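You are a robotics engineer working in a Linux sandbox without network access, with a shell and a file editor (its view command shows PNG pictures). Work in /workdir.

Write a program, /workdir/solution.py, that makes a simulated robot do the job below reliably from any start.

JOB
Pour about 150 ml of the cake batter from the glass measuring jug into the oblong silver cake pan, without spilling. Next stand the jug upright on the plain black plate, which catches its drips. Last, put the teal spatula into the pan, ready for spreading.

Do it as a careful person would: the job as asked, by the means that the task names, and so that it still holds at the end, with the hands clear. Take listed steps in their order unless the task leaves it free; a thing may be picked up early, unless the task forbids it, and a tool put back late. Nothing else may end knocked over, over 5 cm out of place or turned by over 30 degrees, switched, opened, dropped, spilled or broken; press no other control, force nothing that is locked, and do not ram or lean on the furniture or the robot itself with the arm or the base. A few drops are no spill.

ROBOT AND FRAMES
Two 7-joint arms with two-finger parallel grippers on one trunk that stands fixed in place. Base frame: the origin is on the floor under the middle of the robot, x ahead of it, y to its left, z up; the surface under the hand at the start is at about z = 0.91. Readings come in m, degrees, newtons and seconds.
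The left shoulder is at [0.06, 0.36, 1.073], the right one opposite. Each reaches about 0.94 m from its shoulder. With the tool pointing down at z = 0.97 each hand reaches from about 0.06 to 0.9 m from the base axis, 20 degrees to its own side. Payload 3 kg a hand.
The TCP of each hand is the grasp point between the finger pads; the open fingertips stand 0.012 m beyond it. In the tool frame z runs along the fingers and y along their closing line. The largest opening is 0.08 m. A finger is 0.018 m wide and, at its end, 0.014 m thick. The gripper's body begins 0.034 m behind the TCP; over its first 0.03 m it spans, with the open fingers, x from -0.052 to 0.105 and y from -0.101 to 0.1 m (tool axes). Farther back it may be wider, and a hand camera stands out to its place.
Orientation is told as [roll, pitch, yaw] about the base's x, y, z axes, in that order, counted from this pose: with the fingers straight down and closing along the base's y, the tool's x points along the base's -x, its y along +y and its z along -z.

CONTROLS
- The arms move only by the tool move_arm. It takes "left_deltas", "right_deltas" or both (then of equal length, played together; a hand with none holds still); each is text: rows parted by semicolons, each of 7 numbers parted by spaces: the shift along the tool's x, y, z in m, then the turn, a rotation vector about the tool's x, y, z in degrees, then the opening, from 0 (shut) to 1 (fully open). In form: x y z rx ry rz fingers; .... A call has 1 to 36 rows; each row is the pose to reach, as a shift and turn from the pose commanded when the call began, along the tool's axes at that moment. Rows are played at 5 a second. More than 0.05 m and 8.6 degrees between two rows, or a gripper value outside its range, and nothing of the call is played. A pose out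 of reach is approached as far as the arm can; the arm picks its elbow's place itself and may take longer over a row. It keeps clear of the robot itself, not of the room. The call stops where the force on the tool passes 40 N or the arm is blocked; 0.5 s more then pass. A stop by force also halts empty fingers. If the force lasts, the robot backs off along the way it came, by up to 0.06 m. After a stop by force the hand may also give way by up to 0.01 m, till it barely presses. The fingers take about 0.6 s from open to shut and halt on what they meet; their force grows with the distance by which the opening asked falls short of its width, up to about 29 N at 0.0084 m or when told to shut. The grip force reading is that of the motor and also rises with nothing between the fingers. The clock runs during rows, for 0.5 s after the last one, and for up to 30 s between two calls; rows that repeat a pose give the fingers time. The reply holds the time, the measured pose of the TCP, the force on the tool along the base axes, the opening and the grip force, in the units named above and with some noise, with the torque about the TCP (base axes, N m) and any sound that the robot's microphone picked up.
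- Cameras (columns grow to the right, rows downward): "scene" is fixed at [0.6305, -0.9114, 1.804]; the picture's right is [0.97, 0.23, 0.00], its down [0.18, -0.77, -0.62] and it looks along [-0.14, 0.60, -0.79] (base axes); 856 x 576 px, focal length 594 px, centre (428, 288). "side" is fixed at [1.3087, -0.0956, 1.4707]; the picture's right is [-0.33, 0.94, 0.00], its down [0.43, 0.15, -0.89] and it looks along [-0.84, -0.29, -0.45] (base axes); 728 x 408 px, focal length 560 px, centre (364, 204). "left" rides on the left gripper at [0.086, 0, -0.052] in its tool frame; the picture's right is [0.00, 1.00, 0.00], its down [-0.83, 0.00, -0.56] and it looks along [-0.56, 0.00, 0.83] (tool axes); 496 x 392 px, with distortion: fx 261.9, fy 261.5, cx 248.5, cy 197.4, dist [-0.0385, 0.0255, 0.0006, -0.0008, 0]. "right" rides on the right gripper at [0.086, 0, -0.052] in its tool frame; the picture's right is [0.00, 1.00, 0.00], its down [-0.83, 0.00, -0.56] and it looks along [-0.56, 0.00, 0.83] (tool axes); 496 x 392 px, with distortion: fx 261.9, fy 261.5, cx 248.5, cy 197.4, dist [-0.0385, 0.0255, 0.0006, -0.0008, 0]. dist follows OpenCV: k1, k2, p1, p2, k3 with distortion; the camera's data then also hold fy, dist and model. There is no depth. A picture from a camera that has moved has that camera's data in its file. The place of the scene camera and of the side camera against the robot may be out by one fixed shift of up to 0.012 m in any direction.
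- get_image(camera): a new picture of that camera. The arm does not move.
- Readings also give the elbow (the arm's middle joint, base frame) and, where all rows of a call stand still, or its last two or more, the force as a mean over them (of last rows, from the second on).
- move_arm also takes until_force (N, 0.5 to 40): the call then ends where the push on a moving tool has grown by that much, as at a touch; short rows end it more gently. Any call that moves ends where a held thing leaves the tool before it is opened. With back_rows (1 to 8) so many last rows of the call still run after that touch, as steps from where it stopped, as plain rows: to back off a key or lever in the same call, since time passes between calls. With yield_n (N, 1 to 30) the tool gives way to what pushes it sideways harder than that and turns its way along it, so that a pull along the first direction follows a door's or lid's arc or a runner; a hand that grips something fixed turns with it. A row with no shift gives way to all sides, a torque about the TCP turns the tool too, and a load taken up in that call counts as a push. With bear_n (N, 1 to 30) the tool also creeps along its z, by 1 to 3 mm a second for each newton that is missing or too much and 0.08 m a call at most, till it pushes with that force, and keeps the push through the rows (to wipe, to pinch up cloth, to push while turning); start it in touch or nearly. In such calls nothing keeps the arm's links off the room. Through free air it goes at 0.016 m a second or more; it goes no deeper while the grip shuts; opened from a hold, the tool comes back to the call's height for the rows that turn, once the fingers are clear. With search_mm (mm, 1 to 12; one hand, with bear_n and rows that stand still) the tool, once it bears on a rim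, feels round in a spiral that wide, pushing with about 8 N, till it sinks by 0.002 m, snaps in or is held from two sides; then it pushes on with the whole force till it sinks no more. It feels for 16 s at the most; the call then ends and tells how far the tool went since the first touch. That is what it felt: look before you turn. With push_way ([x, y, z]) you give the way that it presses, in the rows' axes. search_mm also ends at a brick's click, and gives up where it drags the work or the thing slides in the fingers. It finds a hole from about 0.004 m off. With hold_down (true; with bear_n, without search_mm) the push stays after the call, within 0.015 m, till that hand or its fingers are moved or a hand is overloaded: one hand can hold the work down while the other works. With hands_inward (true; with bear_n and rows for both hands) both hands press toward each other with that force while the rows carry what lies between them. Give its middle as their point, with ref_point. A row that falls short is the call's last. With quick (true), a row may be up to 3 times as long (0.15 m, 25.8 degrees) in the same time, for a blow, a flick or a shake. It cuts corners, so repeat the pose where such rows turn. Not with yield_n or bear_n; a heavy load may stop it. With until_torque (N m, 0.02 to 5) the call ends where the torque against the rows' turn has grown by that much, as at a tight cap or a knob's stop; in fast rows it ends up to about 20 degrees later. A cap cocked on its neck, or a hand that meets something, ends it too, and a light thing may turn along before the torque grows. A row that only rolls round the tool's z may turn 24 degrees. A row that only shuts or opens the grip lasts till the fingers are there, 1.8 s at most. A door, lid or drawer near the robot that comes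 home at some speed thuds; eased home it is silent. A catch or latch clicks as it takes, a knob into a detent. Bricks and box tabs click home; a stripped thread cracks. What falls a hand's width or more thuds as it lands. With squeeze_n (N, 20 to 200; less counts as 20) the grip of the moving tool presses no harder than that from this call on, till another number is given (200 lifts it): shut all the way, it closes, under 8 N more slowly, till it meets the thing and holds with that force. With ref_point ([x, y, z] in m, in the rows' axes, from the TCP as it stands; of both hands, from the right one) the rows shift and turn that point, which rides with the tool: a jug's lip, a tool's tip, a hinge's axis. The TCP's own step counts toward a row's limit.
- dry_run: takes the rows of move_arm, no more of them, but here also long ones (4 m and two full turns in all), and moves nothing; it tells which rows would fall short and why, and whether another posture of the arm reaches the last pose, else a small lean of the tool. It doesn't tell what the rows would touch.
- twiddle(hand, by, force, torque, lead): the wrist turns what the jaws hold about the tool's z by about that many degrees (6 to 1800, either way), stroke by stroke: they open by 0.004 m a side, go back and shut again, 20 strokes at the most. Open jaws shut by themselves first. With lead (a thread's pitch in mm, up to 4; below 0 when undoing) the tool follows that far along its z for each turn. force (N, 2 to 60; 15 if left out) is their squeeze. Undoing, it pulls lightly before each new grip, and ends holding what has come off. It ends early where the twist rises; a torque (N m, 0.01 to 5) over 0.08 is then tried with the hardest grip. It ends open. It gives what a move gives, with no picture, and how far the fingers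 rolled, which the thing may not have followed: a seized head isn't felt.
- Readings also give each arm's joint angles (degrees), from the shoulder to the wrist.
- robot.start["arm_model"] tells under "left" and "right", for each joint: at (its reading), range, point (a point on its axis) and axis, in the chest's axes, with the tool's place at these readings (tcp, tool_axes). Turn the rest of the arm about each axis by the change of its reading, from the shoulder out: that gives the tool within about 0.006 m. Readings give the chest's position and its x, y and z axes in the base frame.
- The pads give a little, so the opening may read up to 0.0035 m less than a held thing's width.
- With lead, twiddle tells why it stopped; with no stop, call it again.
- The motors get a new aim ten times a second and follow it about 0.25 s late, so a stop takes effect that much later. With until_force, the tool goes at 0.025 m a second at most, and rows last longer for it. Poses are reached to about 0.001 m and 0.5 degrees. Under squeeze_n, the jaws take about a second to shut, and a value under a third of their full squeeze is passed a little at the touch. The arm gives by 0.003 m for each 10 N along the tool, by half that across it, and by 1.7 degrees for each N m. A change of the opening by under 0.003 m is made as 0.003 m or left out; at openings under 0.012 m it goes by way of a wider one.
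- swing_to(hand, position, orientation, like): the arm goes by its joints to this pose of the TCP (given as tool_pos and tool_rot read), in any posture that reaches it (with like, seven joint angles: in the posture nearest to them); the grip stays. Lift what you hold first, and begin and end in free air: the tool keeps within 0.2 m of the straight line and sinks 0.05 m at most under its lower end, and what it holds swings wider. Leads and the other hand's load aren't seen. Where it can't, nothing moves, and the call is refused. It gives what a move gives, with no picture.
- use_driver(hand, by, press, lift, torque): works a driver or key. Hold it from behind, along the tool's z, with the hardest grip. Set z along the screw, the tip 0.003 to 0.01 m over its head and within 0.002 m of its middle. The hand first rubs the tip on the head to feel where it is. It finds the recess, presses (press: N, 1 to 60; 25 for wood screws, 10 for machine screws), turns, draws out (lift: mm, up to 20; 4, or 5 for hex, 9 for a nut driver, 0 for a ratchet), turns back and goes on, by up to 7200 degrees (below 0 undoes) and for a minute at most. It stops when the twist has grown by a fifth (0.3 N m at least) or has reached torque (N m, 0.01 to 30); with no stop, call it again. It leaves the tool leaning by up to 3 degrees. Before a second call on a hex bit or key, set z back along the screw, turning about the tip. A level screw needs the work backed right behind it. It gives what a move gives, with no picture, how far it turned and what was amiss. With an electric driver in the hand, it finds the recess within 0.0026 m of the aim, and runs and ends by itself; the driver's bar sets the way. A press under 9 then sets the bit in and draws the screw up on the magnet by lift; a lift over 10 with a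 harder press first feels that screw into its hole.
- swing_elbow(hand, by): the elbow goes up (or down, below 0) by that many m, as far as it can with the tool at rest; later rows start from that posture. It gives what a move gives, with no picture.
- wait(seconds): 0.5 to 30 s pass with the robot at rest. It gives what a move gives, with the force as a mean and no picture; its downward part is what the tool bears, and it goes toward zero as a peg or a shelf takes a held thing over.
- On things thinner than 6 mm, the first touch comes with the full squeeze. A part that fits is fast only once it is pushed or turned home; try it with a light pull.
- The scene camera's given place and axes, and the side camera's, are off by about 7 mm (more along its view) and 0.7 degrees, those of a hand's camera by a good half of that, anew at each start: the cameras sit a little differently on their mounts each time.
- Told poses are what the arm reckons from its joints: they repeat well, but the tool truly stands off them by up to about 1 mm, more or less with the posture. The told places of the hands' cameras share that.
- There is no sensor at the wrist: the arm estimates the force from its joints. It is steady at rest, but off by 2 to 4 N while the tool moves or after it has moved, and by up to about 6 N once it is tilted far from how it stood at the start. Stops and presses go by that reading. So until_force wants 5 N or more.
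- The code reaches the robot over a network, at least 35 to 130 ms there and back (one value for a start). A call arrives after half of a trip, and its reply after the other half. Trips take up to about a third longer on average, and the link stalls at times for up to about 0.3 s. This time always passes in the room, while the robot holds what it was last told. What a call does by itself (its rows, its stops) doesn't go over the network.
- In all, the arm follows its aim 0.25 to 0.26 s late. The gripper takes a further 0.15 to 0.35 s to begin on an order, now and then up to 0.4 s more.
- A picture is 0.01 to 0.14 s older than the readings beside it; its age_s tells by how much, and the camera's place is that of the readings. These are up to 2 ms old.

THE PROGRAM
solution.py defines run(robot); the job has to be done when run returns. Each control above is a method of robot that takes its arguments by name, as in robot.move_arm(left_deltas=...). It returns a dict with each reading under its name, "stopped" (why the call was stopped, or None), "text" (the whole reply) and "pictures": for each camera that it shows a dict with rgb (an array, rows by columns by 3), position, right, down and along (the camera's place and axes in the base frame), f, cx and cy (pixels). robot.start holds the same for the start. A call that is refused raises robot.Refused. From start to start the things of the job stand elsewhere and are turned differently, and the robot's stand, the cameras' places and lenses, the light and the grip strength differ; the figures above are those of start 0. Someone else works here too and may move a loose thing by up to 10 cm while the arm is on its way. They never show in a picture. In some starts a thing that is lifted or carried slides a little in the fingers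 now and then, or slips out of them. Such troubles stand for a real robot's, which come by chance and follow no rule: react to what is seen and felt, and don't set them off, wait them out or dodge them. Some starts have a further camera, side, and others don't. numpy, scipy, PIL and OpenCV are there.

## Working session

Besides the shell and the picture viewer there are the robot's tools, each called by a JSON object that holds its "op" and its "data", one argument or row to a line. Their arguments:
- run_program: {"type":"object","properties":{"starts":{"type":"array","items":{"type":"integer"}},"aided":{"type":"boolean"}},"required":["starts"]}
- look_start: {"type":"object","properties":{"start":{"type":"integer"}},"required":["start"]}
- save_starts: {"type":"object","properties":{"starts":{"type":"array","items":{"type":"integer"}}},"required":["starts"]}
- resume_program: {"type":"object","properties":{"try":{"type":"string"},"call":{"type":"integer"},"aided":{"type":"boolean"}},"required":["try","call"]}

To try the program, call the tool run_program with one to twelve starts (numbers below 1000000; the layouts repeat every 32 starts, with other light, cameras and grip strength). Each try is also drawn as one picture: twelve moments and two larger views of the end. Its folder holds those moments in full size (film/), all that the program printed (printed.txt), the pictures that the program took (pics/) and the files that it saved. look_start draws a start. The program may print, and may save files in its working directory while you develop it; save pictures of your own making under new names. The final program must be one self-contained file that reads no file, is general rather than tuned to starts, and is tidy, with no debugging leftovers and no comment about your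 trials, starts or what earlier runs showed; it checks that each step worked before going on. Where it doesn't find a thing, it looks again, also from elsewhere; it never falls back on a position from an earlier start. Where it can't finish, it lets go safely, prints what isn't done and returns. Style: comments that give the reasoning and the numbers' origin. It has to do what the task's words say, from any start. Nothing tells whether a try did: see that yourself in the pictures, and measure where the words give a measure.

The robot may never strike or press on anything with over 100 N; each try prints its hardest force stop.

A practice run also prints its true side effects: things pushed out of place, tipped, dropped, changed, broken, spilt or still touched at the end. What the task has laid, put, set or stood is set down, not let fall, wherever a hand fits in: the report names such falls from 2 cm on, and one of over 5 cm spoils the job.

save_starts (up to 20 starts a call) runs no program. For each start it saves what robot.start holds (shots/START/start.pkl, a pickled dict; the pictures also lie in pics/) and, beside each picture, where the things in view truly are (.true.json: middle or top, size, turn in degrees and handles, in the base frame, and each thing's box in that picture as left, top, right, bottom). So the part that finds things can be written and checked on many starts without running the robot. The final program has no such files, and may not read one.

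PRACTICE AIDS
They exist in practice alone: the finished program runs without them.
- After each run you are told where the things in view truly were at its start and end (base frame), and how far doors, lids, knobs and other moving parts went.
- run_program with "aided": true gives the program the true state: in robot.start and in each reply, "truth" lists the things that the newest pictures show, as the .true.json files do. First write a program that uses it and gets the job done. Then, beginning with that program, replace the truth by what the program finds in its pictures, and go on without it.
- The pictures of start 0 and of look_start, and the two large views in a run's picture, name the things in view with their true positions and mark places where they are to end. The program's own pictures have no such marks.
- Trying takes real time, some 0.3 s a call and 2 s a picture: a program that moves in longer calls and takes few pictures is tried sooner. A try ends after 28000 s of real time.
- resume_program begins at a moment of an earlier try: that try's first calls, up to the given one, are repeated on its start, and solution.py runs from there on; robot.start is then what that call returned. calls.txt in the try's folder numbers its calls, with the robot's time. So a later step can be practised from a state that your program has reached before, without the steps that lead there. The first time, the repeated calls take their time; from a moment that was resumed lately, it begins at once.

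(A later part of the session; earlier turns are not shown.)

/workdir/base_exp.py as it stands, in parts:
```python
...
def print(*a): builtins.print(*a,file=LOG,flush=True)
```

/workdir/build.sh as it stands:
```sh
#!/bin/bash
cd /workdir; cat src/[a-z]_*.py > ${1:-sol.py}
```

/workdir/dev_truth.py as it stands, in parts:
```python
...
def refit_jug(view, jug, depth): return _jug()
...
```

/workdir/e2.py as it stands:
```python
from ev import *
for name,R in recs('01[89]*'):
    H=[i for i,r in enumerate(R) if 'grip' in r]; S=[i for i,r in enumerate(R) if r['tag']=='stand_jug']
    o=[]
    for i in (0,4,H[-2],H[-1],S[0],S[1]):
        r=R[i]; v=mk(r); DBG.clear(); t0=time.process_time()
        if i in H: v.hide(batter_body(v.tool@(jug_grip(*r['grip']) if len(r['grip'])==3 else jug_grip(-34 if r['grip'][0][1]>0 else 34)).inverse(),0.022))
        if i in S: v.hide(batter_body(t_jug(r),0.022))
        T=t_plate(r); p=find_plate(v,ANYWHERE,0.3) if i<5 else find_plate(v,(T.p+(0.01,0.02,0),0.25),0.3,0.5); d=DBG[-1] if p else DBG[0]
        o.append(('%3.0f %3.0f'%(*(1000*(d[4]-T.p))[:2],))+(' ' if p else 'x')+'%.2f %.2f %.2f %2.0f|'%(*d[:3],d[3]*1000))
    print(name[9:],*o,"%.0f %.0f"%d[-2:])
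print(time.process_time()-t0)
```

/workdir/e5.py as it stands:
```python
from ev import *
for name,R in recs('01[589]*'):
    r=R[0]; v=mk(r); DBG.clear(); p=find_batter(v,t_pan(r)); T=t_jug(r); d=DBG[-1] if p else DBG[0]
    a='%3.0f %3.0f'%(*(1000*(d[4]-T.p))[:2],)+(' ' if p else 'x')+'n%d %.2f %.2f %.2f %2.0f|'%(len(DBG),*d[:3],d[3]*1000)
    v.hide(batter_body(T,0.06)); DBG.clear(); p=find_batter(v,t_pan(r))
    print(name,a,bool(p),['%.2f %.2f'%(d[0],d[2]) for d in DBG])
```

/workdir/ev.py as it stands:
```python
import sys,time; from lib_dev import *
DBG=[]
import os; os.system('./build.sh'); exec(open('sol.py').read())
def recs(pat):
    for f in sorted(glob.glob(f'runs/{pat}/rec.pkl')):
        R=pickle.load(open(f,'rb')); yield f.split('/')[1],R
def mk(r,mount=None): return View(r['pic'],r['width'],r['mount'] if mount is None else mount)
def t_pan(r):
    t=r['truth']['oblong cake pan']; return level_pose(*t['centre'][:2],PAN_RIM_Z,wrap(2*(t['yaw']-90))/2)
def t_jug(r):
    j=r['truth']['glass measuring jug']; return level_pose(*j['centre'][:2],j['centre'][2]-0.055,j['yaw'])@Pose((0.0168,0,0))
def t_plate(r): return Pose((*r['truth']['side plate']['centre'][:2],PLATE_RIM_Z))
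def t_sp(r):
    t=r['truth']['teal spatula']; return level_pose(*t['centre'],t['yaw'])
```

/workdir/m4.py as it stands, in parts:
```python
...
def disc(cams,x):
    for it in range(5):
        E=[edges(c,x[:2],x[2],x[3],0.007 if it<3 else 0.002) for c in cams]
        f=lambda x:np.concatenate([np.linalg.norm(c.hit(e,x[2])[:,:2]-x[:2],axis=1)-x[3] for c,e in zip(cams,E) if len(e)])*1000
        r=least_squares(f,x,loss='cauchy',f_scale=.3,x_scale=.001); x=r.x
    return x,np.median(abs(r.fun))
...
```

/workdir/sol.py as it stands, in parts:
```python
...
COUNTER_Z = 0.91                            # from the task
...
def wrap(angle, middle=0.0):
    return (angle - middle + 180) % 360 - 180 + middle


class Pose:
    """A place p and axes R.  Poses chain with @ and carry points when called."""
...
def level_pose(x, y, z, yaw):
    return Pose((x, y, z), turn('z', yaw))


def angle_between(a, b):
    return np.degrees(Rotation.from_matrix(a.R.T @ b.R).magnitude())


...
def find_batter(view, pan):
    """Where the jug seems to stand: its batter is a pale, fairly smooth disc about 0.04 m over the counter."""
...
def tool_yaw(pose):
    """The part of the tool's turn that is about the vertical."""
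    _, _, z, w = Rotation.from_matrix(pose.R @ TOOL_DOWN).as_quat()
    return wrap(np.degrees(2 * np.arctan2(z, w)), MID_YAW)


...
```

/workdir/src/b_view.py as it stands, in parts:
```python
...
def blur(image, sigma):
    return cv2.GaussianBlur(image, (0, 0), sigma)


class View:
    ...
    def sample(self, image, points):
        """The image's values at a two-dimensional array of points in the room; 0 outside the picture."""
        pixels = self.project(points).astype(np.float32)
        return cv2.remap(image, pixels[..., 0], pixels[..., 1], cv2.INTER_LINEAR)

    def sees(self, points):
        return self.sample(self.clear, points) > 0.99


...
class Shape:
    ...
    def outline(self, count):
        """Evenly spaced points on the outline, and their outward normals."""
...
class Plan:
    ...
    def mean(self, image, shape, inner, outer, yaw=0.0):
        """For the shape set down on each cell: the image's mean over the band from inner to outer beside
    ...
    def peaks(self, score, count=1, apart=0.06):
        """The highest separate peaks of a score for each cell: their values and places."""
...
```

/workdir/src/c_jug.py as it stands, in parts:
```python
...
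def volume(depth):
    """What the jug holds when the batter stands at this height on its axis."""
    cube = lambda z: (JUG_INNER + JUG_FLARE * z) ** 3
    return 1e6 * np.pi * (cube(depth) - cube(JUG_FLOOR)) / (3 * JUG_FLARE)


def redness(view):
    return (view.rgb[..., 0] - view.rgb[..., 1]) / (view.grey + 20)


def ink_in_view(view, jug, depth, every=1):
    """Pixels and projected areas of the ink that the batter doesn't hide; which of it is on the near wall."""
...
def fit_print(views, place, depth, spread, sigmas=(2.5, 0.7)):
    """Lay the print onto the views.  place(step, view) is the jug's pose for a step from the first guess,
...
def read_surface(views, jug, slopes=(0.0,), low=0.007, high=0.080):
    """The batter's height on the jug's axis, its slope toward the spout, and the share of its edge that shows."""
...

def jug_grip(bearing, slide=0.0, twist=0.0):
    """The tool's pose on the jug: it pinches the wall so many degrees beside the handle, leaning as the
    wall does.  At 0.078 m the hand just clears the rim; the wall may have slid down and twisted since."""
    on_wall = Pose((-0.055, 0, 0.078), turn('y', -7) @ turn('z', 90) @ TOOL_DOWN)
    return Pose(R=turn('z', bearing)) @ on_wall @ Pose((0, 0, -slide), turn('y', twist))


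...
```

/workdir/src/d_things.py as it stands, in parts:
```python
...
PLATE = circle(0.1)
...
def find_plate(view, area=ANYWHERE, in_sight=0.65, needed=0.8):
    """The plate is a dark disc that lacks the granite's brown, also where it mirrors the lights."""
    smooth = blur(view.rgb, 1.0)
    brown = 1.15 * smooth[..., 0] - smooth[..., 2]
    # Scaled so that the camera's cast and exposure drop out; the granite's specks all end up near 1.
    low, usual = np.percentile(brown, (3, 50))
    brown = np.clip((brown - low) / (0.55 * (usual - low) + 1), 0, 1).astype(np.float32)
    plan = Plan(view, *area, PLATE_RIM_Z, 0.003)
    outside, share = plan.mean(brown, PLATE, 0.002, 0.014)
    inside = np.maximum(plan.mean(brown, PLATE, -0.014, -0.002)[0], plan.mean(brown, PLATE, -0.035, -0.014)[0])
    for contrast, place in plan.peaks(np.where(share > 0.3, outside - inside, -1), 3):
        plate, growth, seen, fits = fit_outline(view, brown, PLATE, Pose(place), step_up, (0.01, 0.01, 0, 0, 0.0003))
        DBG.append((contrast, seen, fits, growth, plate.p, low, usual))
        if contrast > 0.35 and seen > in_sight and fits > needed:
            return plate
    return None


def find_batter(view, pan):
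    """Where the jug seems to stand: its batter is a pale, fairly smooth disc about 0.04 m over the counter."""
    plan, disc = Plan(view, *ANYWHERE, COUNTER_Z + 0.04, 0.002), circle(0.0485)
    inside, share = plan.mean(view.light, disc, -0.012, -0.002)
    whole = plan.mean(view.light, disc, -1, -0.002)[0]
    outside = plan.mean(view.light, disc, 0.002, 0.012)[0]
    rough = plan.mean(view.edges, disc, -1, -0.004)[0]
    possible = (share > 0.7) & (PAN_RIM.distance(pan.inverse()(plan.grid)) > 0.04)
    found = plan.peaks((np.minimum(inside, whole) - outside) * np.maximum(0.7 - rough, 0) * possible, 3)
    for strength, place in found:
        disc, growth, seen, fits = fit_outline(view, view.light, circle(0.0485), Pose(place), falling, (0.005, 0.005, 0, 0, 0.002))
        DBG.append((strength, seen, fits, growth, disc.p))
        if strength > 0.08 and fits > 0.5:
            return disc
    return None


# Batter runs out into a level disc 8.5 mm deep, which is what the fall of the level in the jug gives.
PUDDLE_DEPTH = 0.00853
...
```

```bash
cd /workdir; python - <<'E'
s=open('src/d_things.py').read()
a=s.index('    found = plan.peaks((np.minimum'); b=s.index('# Batter runs out')
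s=s[:a]+'''    for strength, place in plan.peaks((np.minimum(inside, whole) - outside) * np.maximum(0.7 - rough, 0) * possible, 4):
        # Part of a larger pale thing scores too, but only the batter is darker on all sides.
        rings = place + np.array([0.036, 0.066, 0.072, 0.078])[:, None, None] * disc.outline(60)[1]
        light, seen = view.sample(view.light, rings), view.sees(rings).all(axis=0)
        around = np.mean((light[0] > light[1:].min(axis=0) + 0.3) & seen)
        DBG.append((strength, seen.mean(), around, 0, place))
        if strength > 0.1 and around > 0.8:
            return Pose(place)
    return None


'''+s[b:]
s=s.replace('''    inside = np.maximum(plan.mean(brown, PLATE, -0.014, -0.002)[0], plan.mean(brown, PLATE, -0.035, -0.014)[0])
    for contrast, place in plan.peaks(np.where(share > 0.3, outside - inside, -1), 3):
''','''    inside, share_inside = plan.mean(brown, PLATE, -0.014, -0.002)
    inside = np.maximum(inside, plan.mean(brown, PLATE, -0.035, -0.014)[0])
    for contrast, place in plan.peaks(np.where(np.minimum(share, share_inside) > 0.3, outside - inside, -1), 3):
''')
open('src/d_things.py','w').write(s)
E
python e5.py;  python e2.py 2>&1 | cut -d'|' -f3-4 | tr '\n' ' '
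```

```text
015_start0   3   3 n1 0.27 1.00 0.97  0| False ['0.12 0.30', '0.04 0.33', '0.03 0.55', '0.03 0.25']
015_start11   1   7 n1 0.20 1.00 0.95  0| False ['0.07 0.43', '0.07 0.50', '0.05 0.42', '0.04 0.55']
015_start13  -1  -5 n1 0.21 1.00 0.98  0| False ['0.07 0.50', '0.04 0.57', '0.03 0.58', '0.03 0.32']
015_start4   1   0 n1 0.21 1.00 1.00  0| False ['0.04 0.70', '0.03 0.42', '0.03 0.47', '0.03 0.38']
015_start6  -3   4 n1 0.18 1.00 0.92  0| False ['0.08 0.43', '0.07 0.55', '0.04 0.67', '0.04 0.57']
015_start7  -4   1 n1 0.22 1.00 0.98  0| False ['0.13 0.38', '0.05 0.53', '0.05 0.28', '0.04 0.25']
015_start8   2   7 n1 0.21 1.00 1.00  0| False ['0.08 0.45', '0.08 0.23', '0.05 0.30', '0.05 0.52']
015_start9  -2   3 n1 0.28 1.00 1.00  0| False ['0.14 0.38', '0.08 0.42', '0.05 0.17', '0.04 0.28']
018_start11   1   7 n1 0.20 1.00 0.93  0| False ['0.08 0.48', '0.06 0.50', '0.05 0.50', '0.04 0.37']
018_start4   1   0 n1 0.21 1.00 0.98  0| False ['0.04 0.72', '0.03 0.47', '0.03 0.40', '0.03 0.38']
018_start8   2   7 n1 0.21 1.00 1.00  0| False ['0.08 0.50', '0.08 0.25', '0.06 0.15', '0.05 0.52']
018_start9  -2   3 n1 0.28 1.00 1.00  0| False ['0.14 0.37', '0.08 0.32', '0.06 0.18', '0.05 0.30']
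019_start0   3   3 n1 0.27 1.00 0.97  0| False ['0.11 0.30', '0.04 0.33', '0.04 0.08', '0.03 0.25']
019_start1   3  -4 n1 0.17 1.00 0.97  0| False ['0.09 0.42', '0.08 0.17', '0.07 0.30', '0.06 0.45']
019_start10  -1  -0 n1 0.25 1.00 0.97  0| False ['0.21 0.52', '0.10 0.38', '0.06 0.53', '0.05 0.27']
019_start12  -7   1 n1 0.24 1.00 1.00  0| False ['0.14 0.33', '0.09 0.30', '0.05 0.25', '0.04 0.07']
019_start13  -3  -5 n2 0.21 1.00 1.00  0| False ['0.23 0.58', '0.07 0.15', '0.07 0.47', '0.05 0.57']
019_start2  -7  -0xn4 0.22 0.75 0.73  0| False ['0.17 0.35', '0.11 0.43', '0.07 0.20', '0.07 0.30']
019_start3  -3   5 n1 0.23 1.00 0.97  0| False ['0.23 0.53', '0.11 0.38', '0.06 0.33', '0.05 0.50']
019_start5  -6  -2 n1 0.21 1.00 0.98  0| False ['0.16 0.40', '0.08 0.32', '0.07 0.32', '0.06 0.27']
019_start6  -3   6 n2 0.18 1.00 0.87  0| False ['0.22 0.60', '0.08 0.43', '0.07 0.17', '0.06 0.52']
019_start7  -4   1 n2 0.21 1.00 1.00  0| False ['0.24 0.52', '0.13 0.38', '0.06 0.25', '0.05 0.55']
   3  -0 0.77 0.54 0.91  1|   3   0 0.81 0.51 0.77  1    2   2 0.77 0.42 0.78  0|   2   0 0.82 0.48 0.86 -0    2   0 0.76 0.57 0.90  1|   7  -5 0.60 0.57 0.62 -6    4  -1 0.75 0.53 0.86  3|   6  -2 0.77 0.52 0.63 -1    1  -2 0.80 0.47 0.91  1|   0  -6 0.75 0.48 0.64 -3   -0  -1 0.74 0.51 0.82 -0|   2 -10 0.59 0.54 0.63 -7    2  -1 0.74 0.52 0.87  1|   7  -3 0.66 0.55 0.67 -4    2  -2 0.78 0.41 0.80  2|   8  -5x0.55 0.47 0.46 -5    5   0x0.66 0.24 0.72  2|   6 -11 0.65 0.33 0.57 -1    0   1 0.80 0.51 0.85  0|   1  -0 0.74 0.54 0.86 -0   -1   1 0.74 0.57 0.79 -0|  -0  -5 0.64 0.53 0.57 -5    4  -2 0.70 0.47 0.71  1|   3  -1 0.73 0.49 0.78  3    3  -1x0.78 0.29 0.74  1|   9   2x0.70 0.49 0.49 -1    1  -0 0.84 0.45 0.93 -1|   0  -1 0.64 0.48 0.55 -1 0.04797890000000038 
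```

```bash
cd /workdir; python - <<'E'
from ev import *
for name,R in recs('019_start[06]'):
    H=[r for r in R if 'grip' in r]
    for r in H[-4:]: print(name,r['time'],(r['tool'][0]-t_plate(r).p).round(3),round(tool_yaw(Pose(*r['tool']))))
E
grep -v ^pour runs/019_start6/log.txt | cut -c1-200 | tail -12
```

```text
019_start0 36.1 [-0.176  0.31   0.175] -53
019_start0 78.1 [-0.175  0.309  0.176] -53
019_start0 83.5 [-0.142  0.026  0.174] 80
019_start0 86.3 [-0.053  0.011  0.095] 80
019_start6 91.9 [-0.253  0.324  0.171] -52
019_start6 96.3 [-0.189  0.139  0.171] 41
019_start6 99.3 [-0.143  0.018  0.17 ] 83
019_start6 101.8 [-0.054  0.008  0.092] 83
  hold t 99.3 match 0.79 slide -4.5 bearing -32.7 twist -1.4 w 0.0037 true-in-hand [-1. -1. -5.] tilt 2
short 0 0
  hold t 101.8 match 0.78 slide -4.6 bearing -32.5 twist -1.2 w 0.0037 true-in-hand [-1. -1. -5.] tilt 2
  STOP right 106.0 stopped in row 14 (right hand): the force on the tool changed by as much as was asked; the commanded pose now lies on the row's line, as far along as the tool got {'until_force': 5}
  touch [0.0003 0.0008 0.006 ] True
  STOP right 107.3 stopped in row 3 (right hand): the force on the tool changed by as much as was asked; the commanded pose now lies on the row's line, as far along as the tool got {'until_force': 5} 
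  touch [0.0005 0.0005 0.006 ] True
jug set [ 0.809503   -0.45345153  0.92190608] 0.5488477652113626
spatula width 0.013
  STOP right 150.3 stopped in row 13 (right hand): the force on the tool changed by as much as was asked; the commanded pose now lies on the row's line, as far along as the tool got {'until_force': 5}
  touch [-0.0006  0.0006  0.0001] True
spatula set [ 0.61428925 -0.12219419  0.93306988] [-0.2, 1.1, -1.2]
```

```bash
cd /workdir; python - <<'E'
s=open('src/c_jug.py').read()
a=s.index('def jug_grip')
s=s[:a]+'''def refit_jug(views, jug, depth, sigmas=(2.5, 0.7)):
    """The standing jug's pose by its print, from a guess that is good to a few mm, and the match."""
    def place(step, view=None):
        return level_pose(*(jug.p + step[:3]), jug.yaw + step[3])

    step, match = fit_print(views, place, depth, (0.003, 0.003, 0.002, 3), sigmas)
    DBG.append(step)
    return place(step * (1, 1, 0, 1)), match


def find_jug(views, place):
    """The pose of the jug that stands near this place, the height of its batter, and the print's match."""
    jugs = [level_pose(*place[:2], COUNTER_Z, yaw) for yaw in range(0, 360, 4)]
    score = np.zeros(len(jugs))
    for view in views:
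        red = blur(redness(view), 2.0) - blur(redness(view), 8.0)
        for k, jug in enumerate(jugs):
            pixels, area, _ = ink_in_view(view, jug, 0.04, 11)
            score[k] += area @ cv2.remap(red, pixels[None].astype(np.float32), None, cv2.INTER_LINEAR)[0]
    # The two scales look alike and lie 158 degrees apart, so the runner-up from elsewhere is tried as well.
    first = jugs[score.argmax()]
    second = jugs[np.argmax([s if angle_between(jug, first) > 40 else -np.inf for s, jug in zip(score, jugs)])]
    fits = [refit_jug(views, jug, 0.04, (2.5,)) for jug in (first, second)]
    DBG.append([m for _, m in fits])
    jug = max(fits, key=lambda fit: fit[1])[0]
    depth = read_surface(views, jug)[0]
    jug, match = refit_jug(views, jug, depth, (0.7,))
    return jug, read_surface(views, jug)[0], match


'''+s[a:]
open('src/c_jug.py','w').write(s)
E
cat > e6.py <<'E'
from ev import *
for name,R in recs(sys.argv[1]):
    I=[i for i,r in enumerate(R) if r['tag'].endswith('measure_jug')][:4]; pre=R[I[-1]+1]; mount=pre['mount']
    V=[mk(R[i],mount) for i in I]; T=t_jug(R[I[0]]); DBG.clear(); t0=time.process_time()
    b=find_batter(V[1],t_pan(R[0])); a=DBG[-1]
    DBG.clear(); jug,depth,match=find_jug(V,b.p); t1=time.process_time()-t0
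    j2,m2=refit_jug([mk(pre)],jug,depth); 
    print(name[4:],'disc %3.0f %3.0f %.2f %.2f'%(*(1000*(b.p-T.p))[:2],a[0],a[2]),'| jug %4.1f %4.1f %4.1f z %4.1f'%(*(1000*(jug.p-T.p))[:2],wrap(jug.yaw-T.yaw),DBG[3][2]*1000),'m %.2f'%match,np.round(DBG[2],2),'V %.0f t %.1f'%(volume(depth),t1),'| pre %4.1f %4.1f %4.1f z %4.1f m %.2f'%(*(1000*(j2.p-T.p))[:2],wrap(j2.yaw-T.yaw),DBG[4][2]*1000,m2),(mount*1000).round(1)[:3])
E
python e6.py '01[89]*'
```

```text
start11 disc   1   1 0.14 0.97 | jug  1.6  0.5 -0.4 z  1.0 m 0.62 [0.65 0.19] V 229 t 3.6 | pre  2.3  0.0 -0.5 z  2.5 m 0.59 [ 0.   0.2 -1.7]
start4 disc  -3   0 0.15 0.97 | jug -0.2 -0.1 -0.2 z  0.0 m 0.66 [0.62 0.15] V 235 t 4.1 | pre -0.2 -0.2 -0.2 z  0.2 m 0.63 [-0.9  1.5 -4. ]
start8 disc  -2   1 0.13 0.98 | jug  0.2  1.7 -0.3 z  0.6 m 0.58 [0.61 0.16] V 249 t 4.2 | pre  1.0  0.9 -0.6 z  2.2 m 0.53 [ 0.9 -1.4 -8.4]Traceback (most recent call last):
  File "/workdir/e6.py", line 6, in <module>
    DBG.clear(); jug,depth,match=find_jug(V,b.p); t1=time.process_time()-t0
                                            ^^^
AttributeError: 'NoneType' object has no attribute 'p'
```

```bash
cd /workdir; ls; cat build.sh; wc -l src/*.py; cat src/a_head.py src/b_view.py
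```

```text
T.npy
base_exp.py
build.sh
cams3.pkl
dev_grip.py
dev_rec.py
dev_sp.py
dev_truth.py
e1.py
e2.py
e3.py
e4.py
e5.py
e6.py
ev.py
f1.py
f2.py
g1.py
g2.py
g3.py
g4.py
g5.py
h1.py
h2.py
lib_dev.py
m1.py
m2.py
m3.py
m4.py
m5.py
pics
runs
sets.pkl
shots
sol.py
solution.py
src
start0
t1.py
t2.py
t3.py
t4.py
t5.py
t6.py
t7.py
t8.py
t9.py
v1.py
v2.py
v3.py
viz.py
#!/bin/bash
cd /workdir; cat src/[a-z]_*.py > ${1:-sol.py}
   75 src/a_head.py
  227 src/b_view.py
  219 src/c_jug.py
   99 src/d_things.py
  102 src/e_arm.py
  253 src/f_job.py
  975 total
"""Pour 150 ml of batter into the cake pan, stand the jug on the black plate, lay the spatula in the pan.

The right hand does the work, and its camera the measuring.  Lengths are in m, angles in degrees
and volumes in ml.  The things' shapes were measured in pictures; their places are always looked up.
"""
import cv2
import numpy as np
from scipy.optimize import least_squares
from scipy.spatial.transform import Rotation

WANTED_ML = 150.0
COUNTER_Z = 0.91                            # from the task
UP = np.array([0.0, 0.0, 1.0])
TOOL_DOWN = np.diag([-1.0, 1.0, -1.0])      # the tool's axes at orientation [0, 0, 0]
CAMERA_AT = np.array([0.086, 0.0, -0.052])  # the hand camera's place and line of sight, in tool axes
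CAMERA_ALONG = np.array([-0.562, 0.0, 0.827])


class Trouble(Exception):
    """A step can't be finished."""


# ---------------------------------------------------------------- geometry

def turn(axis, degrees):
    return Rotation.from_euler(axis, degrees, degrees=True).as_matrix()


def heading(vector):
    return np.degrees(np.arctan2(vector[1], vector[0]))


def wrap(angle, middle=0.0):
    return (angle - middle + 180) % 360 - 180 + middle


class Pose:
    """A place p and axes R.  Poses chain with @ and carry points when called."""

    def __init__(self, p=(0, 0, 0), R=np.eye(3)):
        self.p, self.R = np.array(p, float), np.array(R, float)

    def __matmul__(self, other):
        return Pose(self(other.p), self.R @ other.R)

    def __call__(self, points):
        return np.asarray(points, float) @ self.R.T + self.p

    def inverse(self):
        return Pose(-self.R.T @ self.p, self.R.T)

    def shifted(self, by):
        return Pose(self.p + by, self.R)

    def nudged(self, step):
        """Shifted by step[:3] and turned by the rotation vector step[3:] (radians), in its own axes."""
        return self @ Pose(step[:3], Rotation.from_rotvec(step[3:6]).as_matrix())

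    @property
    def yaw(self):
        return heading(self.R[:, 0])

    @property
    def tilt(self):
        return np.degrees(np.arccos(min(1.0, self.R[2, 2])))


def level_pose(x, y, z, yaw):
    return Pose((x, y, z), turn('z', yaw))


def angle_between(a, b):
    return np.degrees(Rotation.from_matrix(a.R.T @ b.R).magnitude())


# ---------------------------------------------------------------- pictures

def blur(image, sigma):
    return cv2.GaussianBlur(image, (0, 0), sigma)


class View:
    """One picture with its camera.  A hand camera's view also knows the tool's pose and the opening."""

    def __init__(self, picture, opening=None, mount=np.zeros(6)):
        self.rgb = picture['rgb'].astype(np.float32)
        self.grey = self.rgb.mean(axis=2)
        # Red parts batter, steel and granite best from the black plate; its logarithm takes out the exposure.
        self.light = np.log(blur(self.rgb[..., 0], 0.7) + 15)
        self.edges = blur(np.tanh(np.hypot(*np.gradient(self.light)) / 0.08), 0.8)
        self.focal = np.array([picture['f'], picture.get('fy', picture['f'])])
        self.centre = np.array([picture['cx'], picture['cy']])
        self.dist = np.array(picture.get('dist', np.zeros(5)), float)
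        u, _, vt = np.linalg.svd(np.array([picture[k] for k in ('right', 'down', 'along')], float).T)
        self.told = Pose(picture['position'], u @ vt)
        self.correct(mount)
        self.clear = np.ones_like(self.grey)
        if opening is not None:
            axes = np.array([[0, 1, 0], np.cross(CAMERA_ALONG, [0, 1, 0]), CAMERA_ALONG]).T
            self.tool = self.told @ Pose(CAMERA_AT, axes).inverse()
            self.mask_fingers(opening)

    def correct(self, mount):
        self.pose = self.told.nudged(mount)

    def mask_fingers(self, opening):
        """Pad and shank as boxes (x, y from the pad's face, z), 3 mm larger than they are."""
        for side in (-1, 1):
            for half, outer, top, tip in ((0.012, 0.018, -0.010, 0.016), (0.014, 0.031, -0.040, -0.004)):
                corners = [(x, side * (opening / 2 + y), z)
                           for x in (-half, half) for y in (-0.004, outer) for z in (top, tip)]
                self.hide(self.tool(corners))

    def hide(self, corners):
        """Leave out of the picture what the body with these corners covers."""
        cv2.fillConvexPoly(self.clear, cv2.convexHull(self.project(corners).astype(np.int32)), 0)

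    def project(self, points):
        q = (points - self.pose.p) @ self.pose.R
        depth = np.maximum(q[..., 2], 0.01)
        x, y = np.clip(q[..., 0] / depth, -2, 2), np.clip(q[..., 1] / depth, -2, 2)
        k1, k2, p1, p2, k3 = self.dist
        r2 = x * x + y * y
        radial = 1 + r2 * (k1 + r2 * (k2 + r2 * k3))
        bent = np.stack([x * radial + 2 * p1 * x * y + p2 * (r2 + 2 * x * x),
                         y * radial + 2 * p2 * x * y + p1 * (r2 + 2 * y * y)], axis=-1)
        return bent * self.focal + self.centre

    def on_plane(self, pixels, z):
        """Where the pixels' rays meet the level plane at height z."""
        flat = ((pixels - self.centre) / self.focal).reshape(-1, 1, 2)
        flat = cv2.undistortPoints(flat, np.eye(3), self.dist).reshape(-1, 2)
        rays = np.c_[flat, np.ones(len(flat))] @ self.pose.R.T
        return self.pose.p + rays * ((z - self.pose.p[2]) / rays[:, 2:])

    def sample(self, image, points):
        """The image's values at a two-dimensional array of points in the room; 0 outside the picture."""
        pixels = self.project(points).astype(np.float32)
        return cv2.remap(image, pixels[..., 0], pixels[..., 1], cv2.INTER_LINEAR)

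    def sees(self, points):
        return self.sample(self.clear, points) > 0.99


def plan_grid(middle, half, z, step):
    """Points of a level square.  Sampling a view there gives a plan: rows along x, columns along y."""
    ticks = np.arange(-half, half, step)
    x, y = np.meshgrid(middle[0] + ticks, middle[1] + ticks, indexing='ij')
    return np.stack([x, y, np.full_like(x, z)], axis=-1)


def calibrate_mount(views, middle):
    """The hand camera's offset on its mount, and the median misfit.

    The camera sits several mm off its told place, too much for a finger that goes into a jug.  The
    offset is the one with which the granite's specks fall on the same spots in all views.
    """
    grid = plan_grid(middle, 0.2, COUNTER_Z, 0.001)
    sift, found = cv2.SIFT_create(1200), []
    for view in views:
        plan = np.clip(view.sample(view.grey, grid) * 1.5, 0, 255).astype(np.uint8)
        seen = cv2.erode(view.sees(grid).astype(np.uint8), np.ones((9, 9), np.uint8))
        keys, words = sift.detectAndCompute(plan, seen)
        if len(keys) > 20:
            spots = grid[0, 0] + 0.001 * np.array([(key.pt[1], key.pt[0], 0) for key in keys])
            found.append((view, spots, words, view.project(spots)))
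    pairs = []
    for i, (a, spots_a, words_a, pixels_a) in enumerate(found):
        for b, spots_b, words_b, pixels_b in found[:i]:
            same = np.array([(m.queryIdx, m.trainIdx) for m, n in cv2.BFMatcher().knnMatch(words_a, words_b, k=2)
                             if m.distance < 0.7 * n.distance
                             and np.linalg.norm(spots_a[m.queryIdx] - spots_b[m.trainIdx]) < 0.025])
            if len(same) > 10:
                pairs.append((a, pixels_a[same[:, 0]], b, pixels_b[same[:, 1]]))
    if len(pairs) < 3:
        return None, np.inf

    def misfit(mount):
        for view in views:
            view.correct(mount)
        gaps = [(a.on_plane(pa, COUNTER_Z) - b.on_plane(pb, COUNTER_Z))[:, :2].ravel() for a, pa, b, pb in pairs]
        return np.concatenate(gaps + [0.1 * mount])

    fit = least_squares(misfit, np.zeros(6), loss='cauchy', f_scale=0.0005, x_scale=0.001)
    return fit.x, np.median(np.abs(misfit(fit.x)))


def peak(values):
    """Index of each row's largest value, between samples by a parabola, and that value."""
    rows, k = np.arange(len(values)), np.clip(values.argmax(axis=1), 1, values.shape[1] - 2)
    before, top, after = values[rows, k - 1], values[rows, k], values[rows, k + 1]
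    return k + np.clip((after - before) / np.maximum(2 * (2 * top - before - after), 1e-9), -1, 1), top


class Shape:
    """A rectangle with round corners, or a circle, about the origin."""

    def __init__(self, half_x, half_y, corner):
        self.core, self.corner = np.array([half_x, half_y]) - corner, corner

    def distance(self, points):
        """From the outline; below 0 inside it."""
        q = np.abs(points[..., :2]) - self.core
        return np.linalg.norm(np.maximum(q, 0), axis=-1) + np.minimum(q.max(axis=-1), 0) - self.corner

    def outline(self, count):
        """Evenly spaced points on the outline, and their outward normals."""
        bearing = np.radians(np.arange(0.5, 361))
        normals = np.c_[np.cos(bearing), np.sin(bearing), 0 * bearing]
        points = self.corner * normals + np.sign(normals) * np.r_[self.core, 0]
        length = np.r_[0, np.cumsum(np.linalg.norm(np.diff(points, axis=0), axis=1))]
        wanted = np.arange(count) * length[-1] / count
        return [np.array([np.interp(wanted, length, c) for c in part.T]).T for part in (points, normals)]


def circle(radius):
    return Shape(radius, radius, radius)


class Plan:
    """A view redrawn from straight above, true to scale for things at height z."""

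    def __init__(self, view, middle, half, z, step):
        self.view, self.step = view, step
        self.grid = plan_grid(middle, half, z, step)
        self.seen = view.sees(self.grid).astype(np.float32)

    def mean(self, image, shape, inner, outer, yaw=0.0):
        """For the shape set down on each cell: the image's mean over the band from inner to outer beside
        its outline, and the share of that band that is in sight."""
        cells = int((np.linalg.norm(shape.core) + shape.corner + max(outer, 0)) / self.step) + 1
        points = plan_grid((0.5 * self.step,) * 2, (cells + 0.5) * self.step, 0, self.step)
        distance = shape.distance(points @ turn('z', yaw))
        band = np.clip(np.minimum(distance - inner, outer - distance) / self.step + 0.5, 0, 1).astype(np.float32)
        total, share = (cv2.filter2D(layer, -1, band / band.sum(), borderType=cv2.BORDER_CONSTANT)
                        for layer in (self.view.sample(image, self.grid) * self.seen, self.seen))
        return total / np.maximum(share, 0.05), share

    def peaks(self, score, count=1, apart=0.06):
        """The highest separate peaks of a score for each cell: their values and places."""
        score, found = score.copy(), []
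        for _ in range(count):
            best = np.unravel_index(score.argmax(), score.shape)
            found.append((float(score[best]), self.grid[best]))
            score[np.linalg.norm(self.grid - self.grid[best], axis=-1) < apart] = -np.inf
        return found


def falling(profiles):
    """Where the picture gets darker on the way out."""
    return -np.gradient(profiles, axis=1)


def step_up(profiles):
    """Where the picture first gets brighter on the way out."""
    return np.gradient(np.maximum.accumulate(profiles, axis=1), axis=1)


def ridge(profiles):
    """Where a bright line crosses; the samples are half a pixel apart."""
    return profiles - np.maximum(np.roll(profiles, 4, axis=1), np.roll(profiles, -4, axis=1))


def fit_outline(view, image, shape, pose, response, spread, reaches=(6, 3)):
    """Lay a level shape onto the strongest responses within so many pixels of its outline.

    spread tells how far x, y, z, yaw (radians) and the shape's size may be off; 0 holds one fixed.  Gives
    the pose, the growth in size, the share of the outline in sight and the share of that which fits.
    """
    spread, x = np.array(spread, float), np.zeros(5)
    points, normals = shape.outline(120)

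    def placed(x):
        step = x * spread
        return pose.shifted(step[:3]) @ Pose(R=turn('z', np.degrees(step[3]))), step[4]

    for reach in reaches:
        here, growth = placed(x)
        edge, out = here(points + growth * normals), normals @ here.R.T
        along = np.cross(UP, out)
        # On a slanted view a step along the normal moves across the outline by this many pixels a metre.
        u, v = [(view.project(edge + 0.001 * way) - view.project(edge)) / 0.001 for way in (out, along)]
        scale = np.abs(u[:, 0] * v[:, 1] - u[:, 1] * v[:, 0]) / (np.linalg.norm(v, axis=1) + 1e-6)
        # The shapes are true to about 1.5 mm, so close views are read no finer than that.
        scale = np.clip(scale, 1e-6, 1 / 0.0015)
        offsets = np.arange(-reach - 2, reach + 2.1, 0.5) / scale[:, None]
        probes = edge[:, None] + offsets[..., None] * out[:, None]
        seen = view.sees(probes).all(axis=1)
        if seen.sum() < 20:
            return pose, 0.0, 0.0, 0.0
        profiles = sum(view.sample(image, probes + side * (along / scale[:, None])[:, None]) for side in (-1, 0, 1))
        k, strength = peak(response(profiles / 3)[seen, 4:-4])
        pixels = view.project(edge[seen] + ((0.5 * k - reach) / scale[seen])[:, None] * out[seen])

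        def misfit(x):
            here, growth = placed(x)
            gaps = (shape.distance(here.inverse()(view.on_plane(pixels, here.p[2]))) - growth) * scale[seen]
            return np.r_[gaps * (strength > 0), 0.3 * x]

        for softness in (reach / 3, 0.5):
            x = least_squares(misfit, x, loss='cauchy', f_scale=softness, max_nfev=15).x
    return (*placed(x), seen.mean(), np.mean((np.abs(misfit(x)[:-5]) < 1) & (strength > 0.01)))
```

```bash
cd /workdir; cat src/c_jug.py
```

```text
# ---------------------------------------------------------------- the jug

# The jug's frame: origin under the middle of its foot, x toward the spout, z up.  Its wall is a cone.
JUG_FLARE = 0.125                       # growth of the radius with height
JUG_OUTER, JUG_INNER = 0.0472, 0.0435   # the wall's radii, carried down to z = 0
JUG_FLOOR = 0.005
JUG_LIP = np.array([0.071, 0.0, 0.108])

# Clear glass hardly shows, so the jug is tracked by its two red scales.  For each: its bearing from
# the spout, the heights of its long and short bars, and its lettering as boxes (from and to in degrees
# beside the spine, middle height and half height in mm).
JUG_SCALES = (
    (-49.4, (24.6, 41.6, 56.1, 70.2), (16.5, 33.8, 49.2, 63.1),
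     [(-14.6, 15.0, 88.6, 6.5), (-24.0, -18.4, 70.2, 5.3), (-41.4, -38.4, 56.1, 5.3), (-33.4, -18.4, 56.1, 5.3),
      (-21.4, -18.0, 41.6, 5.3), (-34.2, -18.8, 24.6, 5.3)]
     + [(a, b, z, 4.0) for z in (56.1, 70.2) for a, b in ((20.4, 27.8), (30.8, 39.4))]
     + [(a, b, z, 4.0) for z in (24.6, 41.6) for a, b in ((21.4, 26.2), (29.2, 38.0))]),
    (108.2, (20.0, 35.2, 48.8, 61.0, 72.8), (12.0, 27.8, 42.2, 55.0, 67.0),
     [(-7.8, 8.4, 87.0, 6.2), (-34.5, -17.8, 20.0, 5.6)]
     + [(-38.2, -17.4, z, 5.6) for z in (35.2, 48.8, 61.0, 72.8)]
     + [(a, b, z, 4.0) for z in (48.8, 61.0, 72.8) for a, b in ((20.0, 27.8), (30.0, 38.8))]
     + [(a, b, z, 4.0) for z in (20.0, 35.2) for a, b in ((20.6, 25.4), (28.0, 37.0))]))


def jug_ink():
    """The red print as points 0.5 mm apart: their places, outward normals and inked areas."""
    bearing, z = np.meshgrid(np.arange(-180, 180, 0.5), np.arange(5, 100, 0.5))
    ink = np.zeros_like(z)
    for spine, long_bars, short_bars, letters in JUG_SCALES:
        strokes = ([(-15.3, 15.3, h, 1.8) for h in long_bars] + [(-9.3, 9.3, h, 1.1) for h in short_bars]
                   + [(-1.1, 1.1, 45.0, 33.0)])
        for boxes, cover in ((letters, 0.75), (strokes, 1.0)):
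            for a, b, h, half in boxes:
                inside = (bearing >= spine + a) & (bearing <= spine + b)
                ink = np.maximum(ink, cover * inside * np.clip((half - abs(z - h)) / 0.5 + 0.5, 0, 1))
    bearing, z, ink = np.radians(bearing[ink > 0]), z[ink > 0] / 1000, ink[ink > 0]
    radius = JUG_OUTER + JUG_FLARE * z
    normals = np.c_[np.cos(bearing), np.sin(bearing), np.full_like(z, -JUG_FLARE)]
    return np.c_[normals[:, :2] * radius[:, None], z], normals, ink * radius * np.radians(0.5) * 0.0005


INK_POINTS, INK_NORMALS, INK_AREAS = jug_ink()


def volume(depth):
    """What the jug holds when the batter stands at this height on its axis."""
    cube = lambda z: (JUG_INNER + JUG_FLARE * z) ** 3
    return 1e6 * np.pi * (cube(depth) - cube(JUG_FLOOR)) / (3 * JUG_FLARE)


def redness(view):
    return (view.rgb[..., 0] - view.rgb[..., 1]) / (view.grey + 20)


def ink_in_view(view, jug, depth, every=1):
    """Pixels and projected areas of the ink that the batter doesn't hide; which of it is on the near wall."""
    points = jug(INK_POINTS[::every])
    sight = view.pose.p - points
    facing = np.sum(sight * (INK_NORMALS[::every] @ jug.R.T), axis=1)
    shown = (facing > 0) | (points[:, 2] > jug((0, 0, depth))[2])
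    distance = np.maximum(-sight @ view.pose.R[:, 2], 0.02)
    area = INK_AREAS[::every] * every * shown * np.abs(facing) * view.focal[0] ** 2 / distance ** 3
    return view.project(points), area, facing > 0


class PrintMatch:
    """Compares a view with the print as it would look, both cut to detail of the strokes' size."""

    def __init__(self, view, jug, depth, sigma):
        self.view, self.depth, self.sigma = view, depth, sigma
        pixels = ink_in_view(view, jug, depth, 7)[0]
        size = np.array(view.grey.shape[::-1])
        self.corner = np.clip(pixels.min(axis=0) - 25, 0, size - 8).astype(int)
        far = np.clip(pixels.max(axis=0) + 25, self.corner + 8, size).astype(int)
        window = np.s_[self.corner[1]:far[1], self.corner[0]:far[0]]
        self.clear = view.clear[window]
        self.seen = self.detail(blur(redness(view)[window], sigma))
        self.used = (blur(sum(self.draw(jug)), 2 + sigma) > 0.03) & (self.clear > 0)

    def detail(self, image):
        wide = 3 + 2 * self.sigma
        return image - blur(image * self.clear, wide) / (blur(self.clear, wide) + 1e-6)

    def draw(self, jug):
        """The share of each pixel that ink covers, on the near and on the far wall."""
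        pixels, area, near = ink_in_view(self.view, jug, self.depth)
        height, width = self.clear.shape
        pixels = pixels - self.corner
        inside = np.all((pixels >= 0) & (pixels < (width - 1, height - 1)), axis=1)
        cell, part = pixels[inside].astype(int), pixels[inside] % 1
        index = (near[inside] * height + cell[:, 1]) * width + cell[:, 0]
        total = sum(np.bincount(index + dx + dy * width,
                                area[inside] * abs(1 - dx - part[:, 0]) * abs(1 - dy - part[:, 1]), 2 * height * width)
                    for dx in (0, 1) for dy in (0, 1))
        return total.reshape(2, height, width).astype(np.float32)

    def compare(self, jug):
        """The misfit at each pixel, and the share of the view's detail that the print explains."""
        seen = self.seen[self.used]
        if len(seen) < 100:
            return np.zeros(len(seen)), 0.0
        # The camera smears colour by about a pixel.  Far ink is paler, so each wall gets its own gain.
        drawn = np.array([self.detail(blur(wall, np.hypot(self.sigma, 1.0)))[self.used] for wall in self.draw(jug)])
        gains = np.maximum(np.linalg.solve(drawn @ drawn.T + 1e-2 * np.eye(2), drawn @ seen), 0)
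        misfit = (seen - gains @ drawn) / seen.std()
        return misfit, 1 - np.mean(misfit ** 2)


def fit_print(views, place, depth, spread, sigmas=(2.5, 0.7)):
    """Lay the print onto the views.  place(step, view) is the jug's pose for a step from the first guess,
    spread how large that step's parts may be expected to be.  Gives the step and the match (0 to 1)."""
    spread = np.array(spread)
    step, match = np.zeros(len(spread)), 0.0
    for sigma in sigmas:
        matches = [PrintMatch(view, place(step * spread, view), depth, sigma) for view in views]

        def misfit(x):
            # Neighbouring pixels err alike, so about 100 of them count as one measurement.
            return np.concatenate([0.1 * m.compare(place(x * spread, m.view))[0] for m in matches] + [x])

        def slopes(x):
            here = misfit(x)
            return np.array([(misfit(x + 0.02 * e) - here) / 0.02 for e in np.eye(len(x))]).T

        step = least_squares(misfit, step, slopes, loss='soft_l1', f_scale=0.3, max_nfev=10, xtol=1e-3, ftol=1e-4).x
        match = np.mean([m.compare(place(step * spread, m.view))[1] for m in matches])
    return step * spread, match


def wall_cut(depth, slope, bearing):
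    """Where the surface z = depth + slope * x meets the inner wall, in the jug's frame."""
    rise = slope * np.cos(bearing)
    z = (depth + JUG_INNER * rise) / (1 - JUG_FLARE * rise)
    radius = JUG_INNER + JUG_FLARE * z
    return np.stack([radius * np.cos(bearing), radius * np.sin(bearing), z], axis=-1)


def batter_body(jug, depth):
    """Points round the part of the upright jug that can't be seen through."""
    return jug(np.concatenate([circle(JUG_OUTER + JUG_FLARE * z + 0.003).outline(24)[0] + z * UP for z in (0, depth)]))


def edge_contrast(view, jug, depths, slope):
    """For each bearing and depth: how much brighter the view is inside the batter's edge than outside,
    and whether that counts.  It doesn't on the near side, where the surface meets the batter's own flank."""
    bearing = np.radians(np.arange(0, 360, 3.0))[:, None]
    local = wall_cut(depths, slope, bearing)
    edge, out = jug(local), np.stack([np.cos(bearing), np.sin(bearing), 0 * bearing], axis=-1) @ jug.R.T
    sight = edge - view.pose.p
    pixel = np.linalg.norm(sight, axis=-1, keepdims=True) / view.focal[0]
    # Green tells pale batter from the red print as well as from a dark ground.
    green = np.log(blur(view.rgb[..., 1], 0.6) + 15)
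    inner, outer = edge - 1.3 * pixel * out, edge + 1.3 * pixel * out
    counts = view.sees(inner) & view.sees(outer) & (np.sum(sight * out, axis=-1) > 0) & (local[..., 2] > JUG_FLOOR)
    return (view.sample(green, inner) - view.sample(green, outer)) * counts, counts


def read_surface(views, jug, slopes=(0.0,), low=0.007, high=0.080):
    """The batter's height on the jug's axis, its slope toward the spout, and the share of its edge that shows."""
    depths, best = np.arange(low, high, 0.0002), (-np.inf,)
    for slope in slopes:
        contrast, counts = map(np.concatenate, zip(*[edge_contrast(view, jug, depths, slope) for view in views]))
        score = blur((np.tanh(contrast / 0.25).sum(axis=0) / (counts.sum(axis=0) + 20))[None], 1.5)[0]
        k = score.argmax()
        best = max(best, (score[k], depths[k], slope, np.sum(contrast[:, k] > 0.04) / (counts[:, k].sum() + 1)))
    return best[1:]




def refit_jug(views, jug, depth, sigmas=(2.5, 0.7)):
    """The standing jug's pose by its print, from a guess that is good to a few mm, and the match."""
    def place(step, view=None):
        return level_pose(*(jug.p + step[:3]), jug.yaw + step[3])

    step, match = fit_print(views, place, depth, (0.003, 0.003, 0.002, 3), sigmas)
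    DBG.append(step)
    return place(step * (1, 1, 0, 1)), match


def find_jug(views, place):
    """The pose of the jug that stands near this place, the height of its batter, and the print's match."""
    jugs = [level_pose(*place[:2], COUNTER_Z, yaw) for yaw in range(0, 360, 4)]
    score = np.zeros(len(jugs))
    for view in views:
        red = blur(redness(view), 2.0) - blur(redness(view), 8.0)
        for k, jug in enumerate(jugs):
            pixels, area, _ = ink_in_view(view, jug, 0.04, 11)
            score[k] += area @ cv2.remap(red, pixels[None].astype(np.float32), None, cv2.INTER_LINEAR)[0]
    # The two scales look alike and lie 158 degrees apart, so the runner-up from elsewhere is tried as well.
    first = jugs[score.argmax()]
    second = jugs[np.argmax([s if angle_between(jug, first) > 40 else -np.inf for s, jug in zip(score, jugs)])]
    fits = [refit_jug(views, jug, 0.04, (2.5,)) for jug in (first, second)]
    DBG.append([m for _, m in fits])
    jug = max(fits, key=lambda fit: fit[1])[0]
    depth = read_surface(views, jug)[0]
    jug, match = refit_jug(views, jug, depth, (0.7,))
    return jug, read_surface(views, jug)[0], match


def jug_grip(bearing, slide=0.0, twist=0.0):
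    """The tool's pose on the jug: it pinches the wall so many degrees beside the handle, leaning as the
    wall does.  At 0.078 m the hand just clears the rim; the wall may have slid down and twisted since."""
    on_wall = Pose((-0.055, 0, 0.078), turn('y', -7) @ turn('z', 90) @ TOOL_DOWN)
    return Pose(R=turn('z', bearing)) @ on_wall @ Pose((0, 0, -slide), turn('y', twist))


def follow_grip(view, seat, depth):
    """How the held jug sits in the fingers (jug_grip's arguments, last seen as seat), and the print's match."""
    def place(step, view):
        return view.tool @ jug_grip(*(seat + step)).inverse()

    # The bars repeat every 8 mm, so the whole length of the pads is searched before the fit.
    seat = seat * (1, 0, 1)
    coarse = PrintMatch(view, place((0, 0.008, 0), view), depth, 3.0)
    steps = [(roll, slide, 0) for slide in np.arange(-0.003, 0.025, 0.003) for roll in (-2, 2)]
    seat = seat + max(steps, key=lambda step: coarse.compare(place(step, view))[1])
    step, match = fit_print([view], place, depth, (4, 0.003, 2), (2.5,))
    return seat + step, match
```

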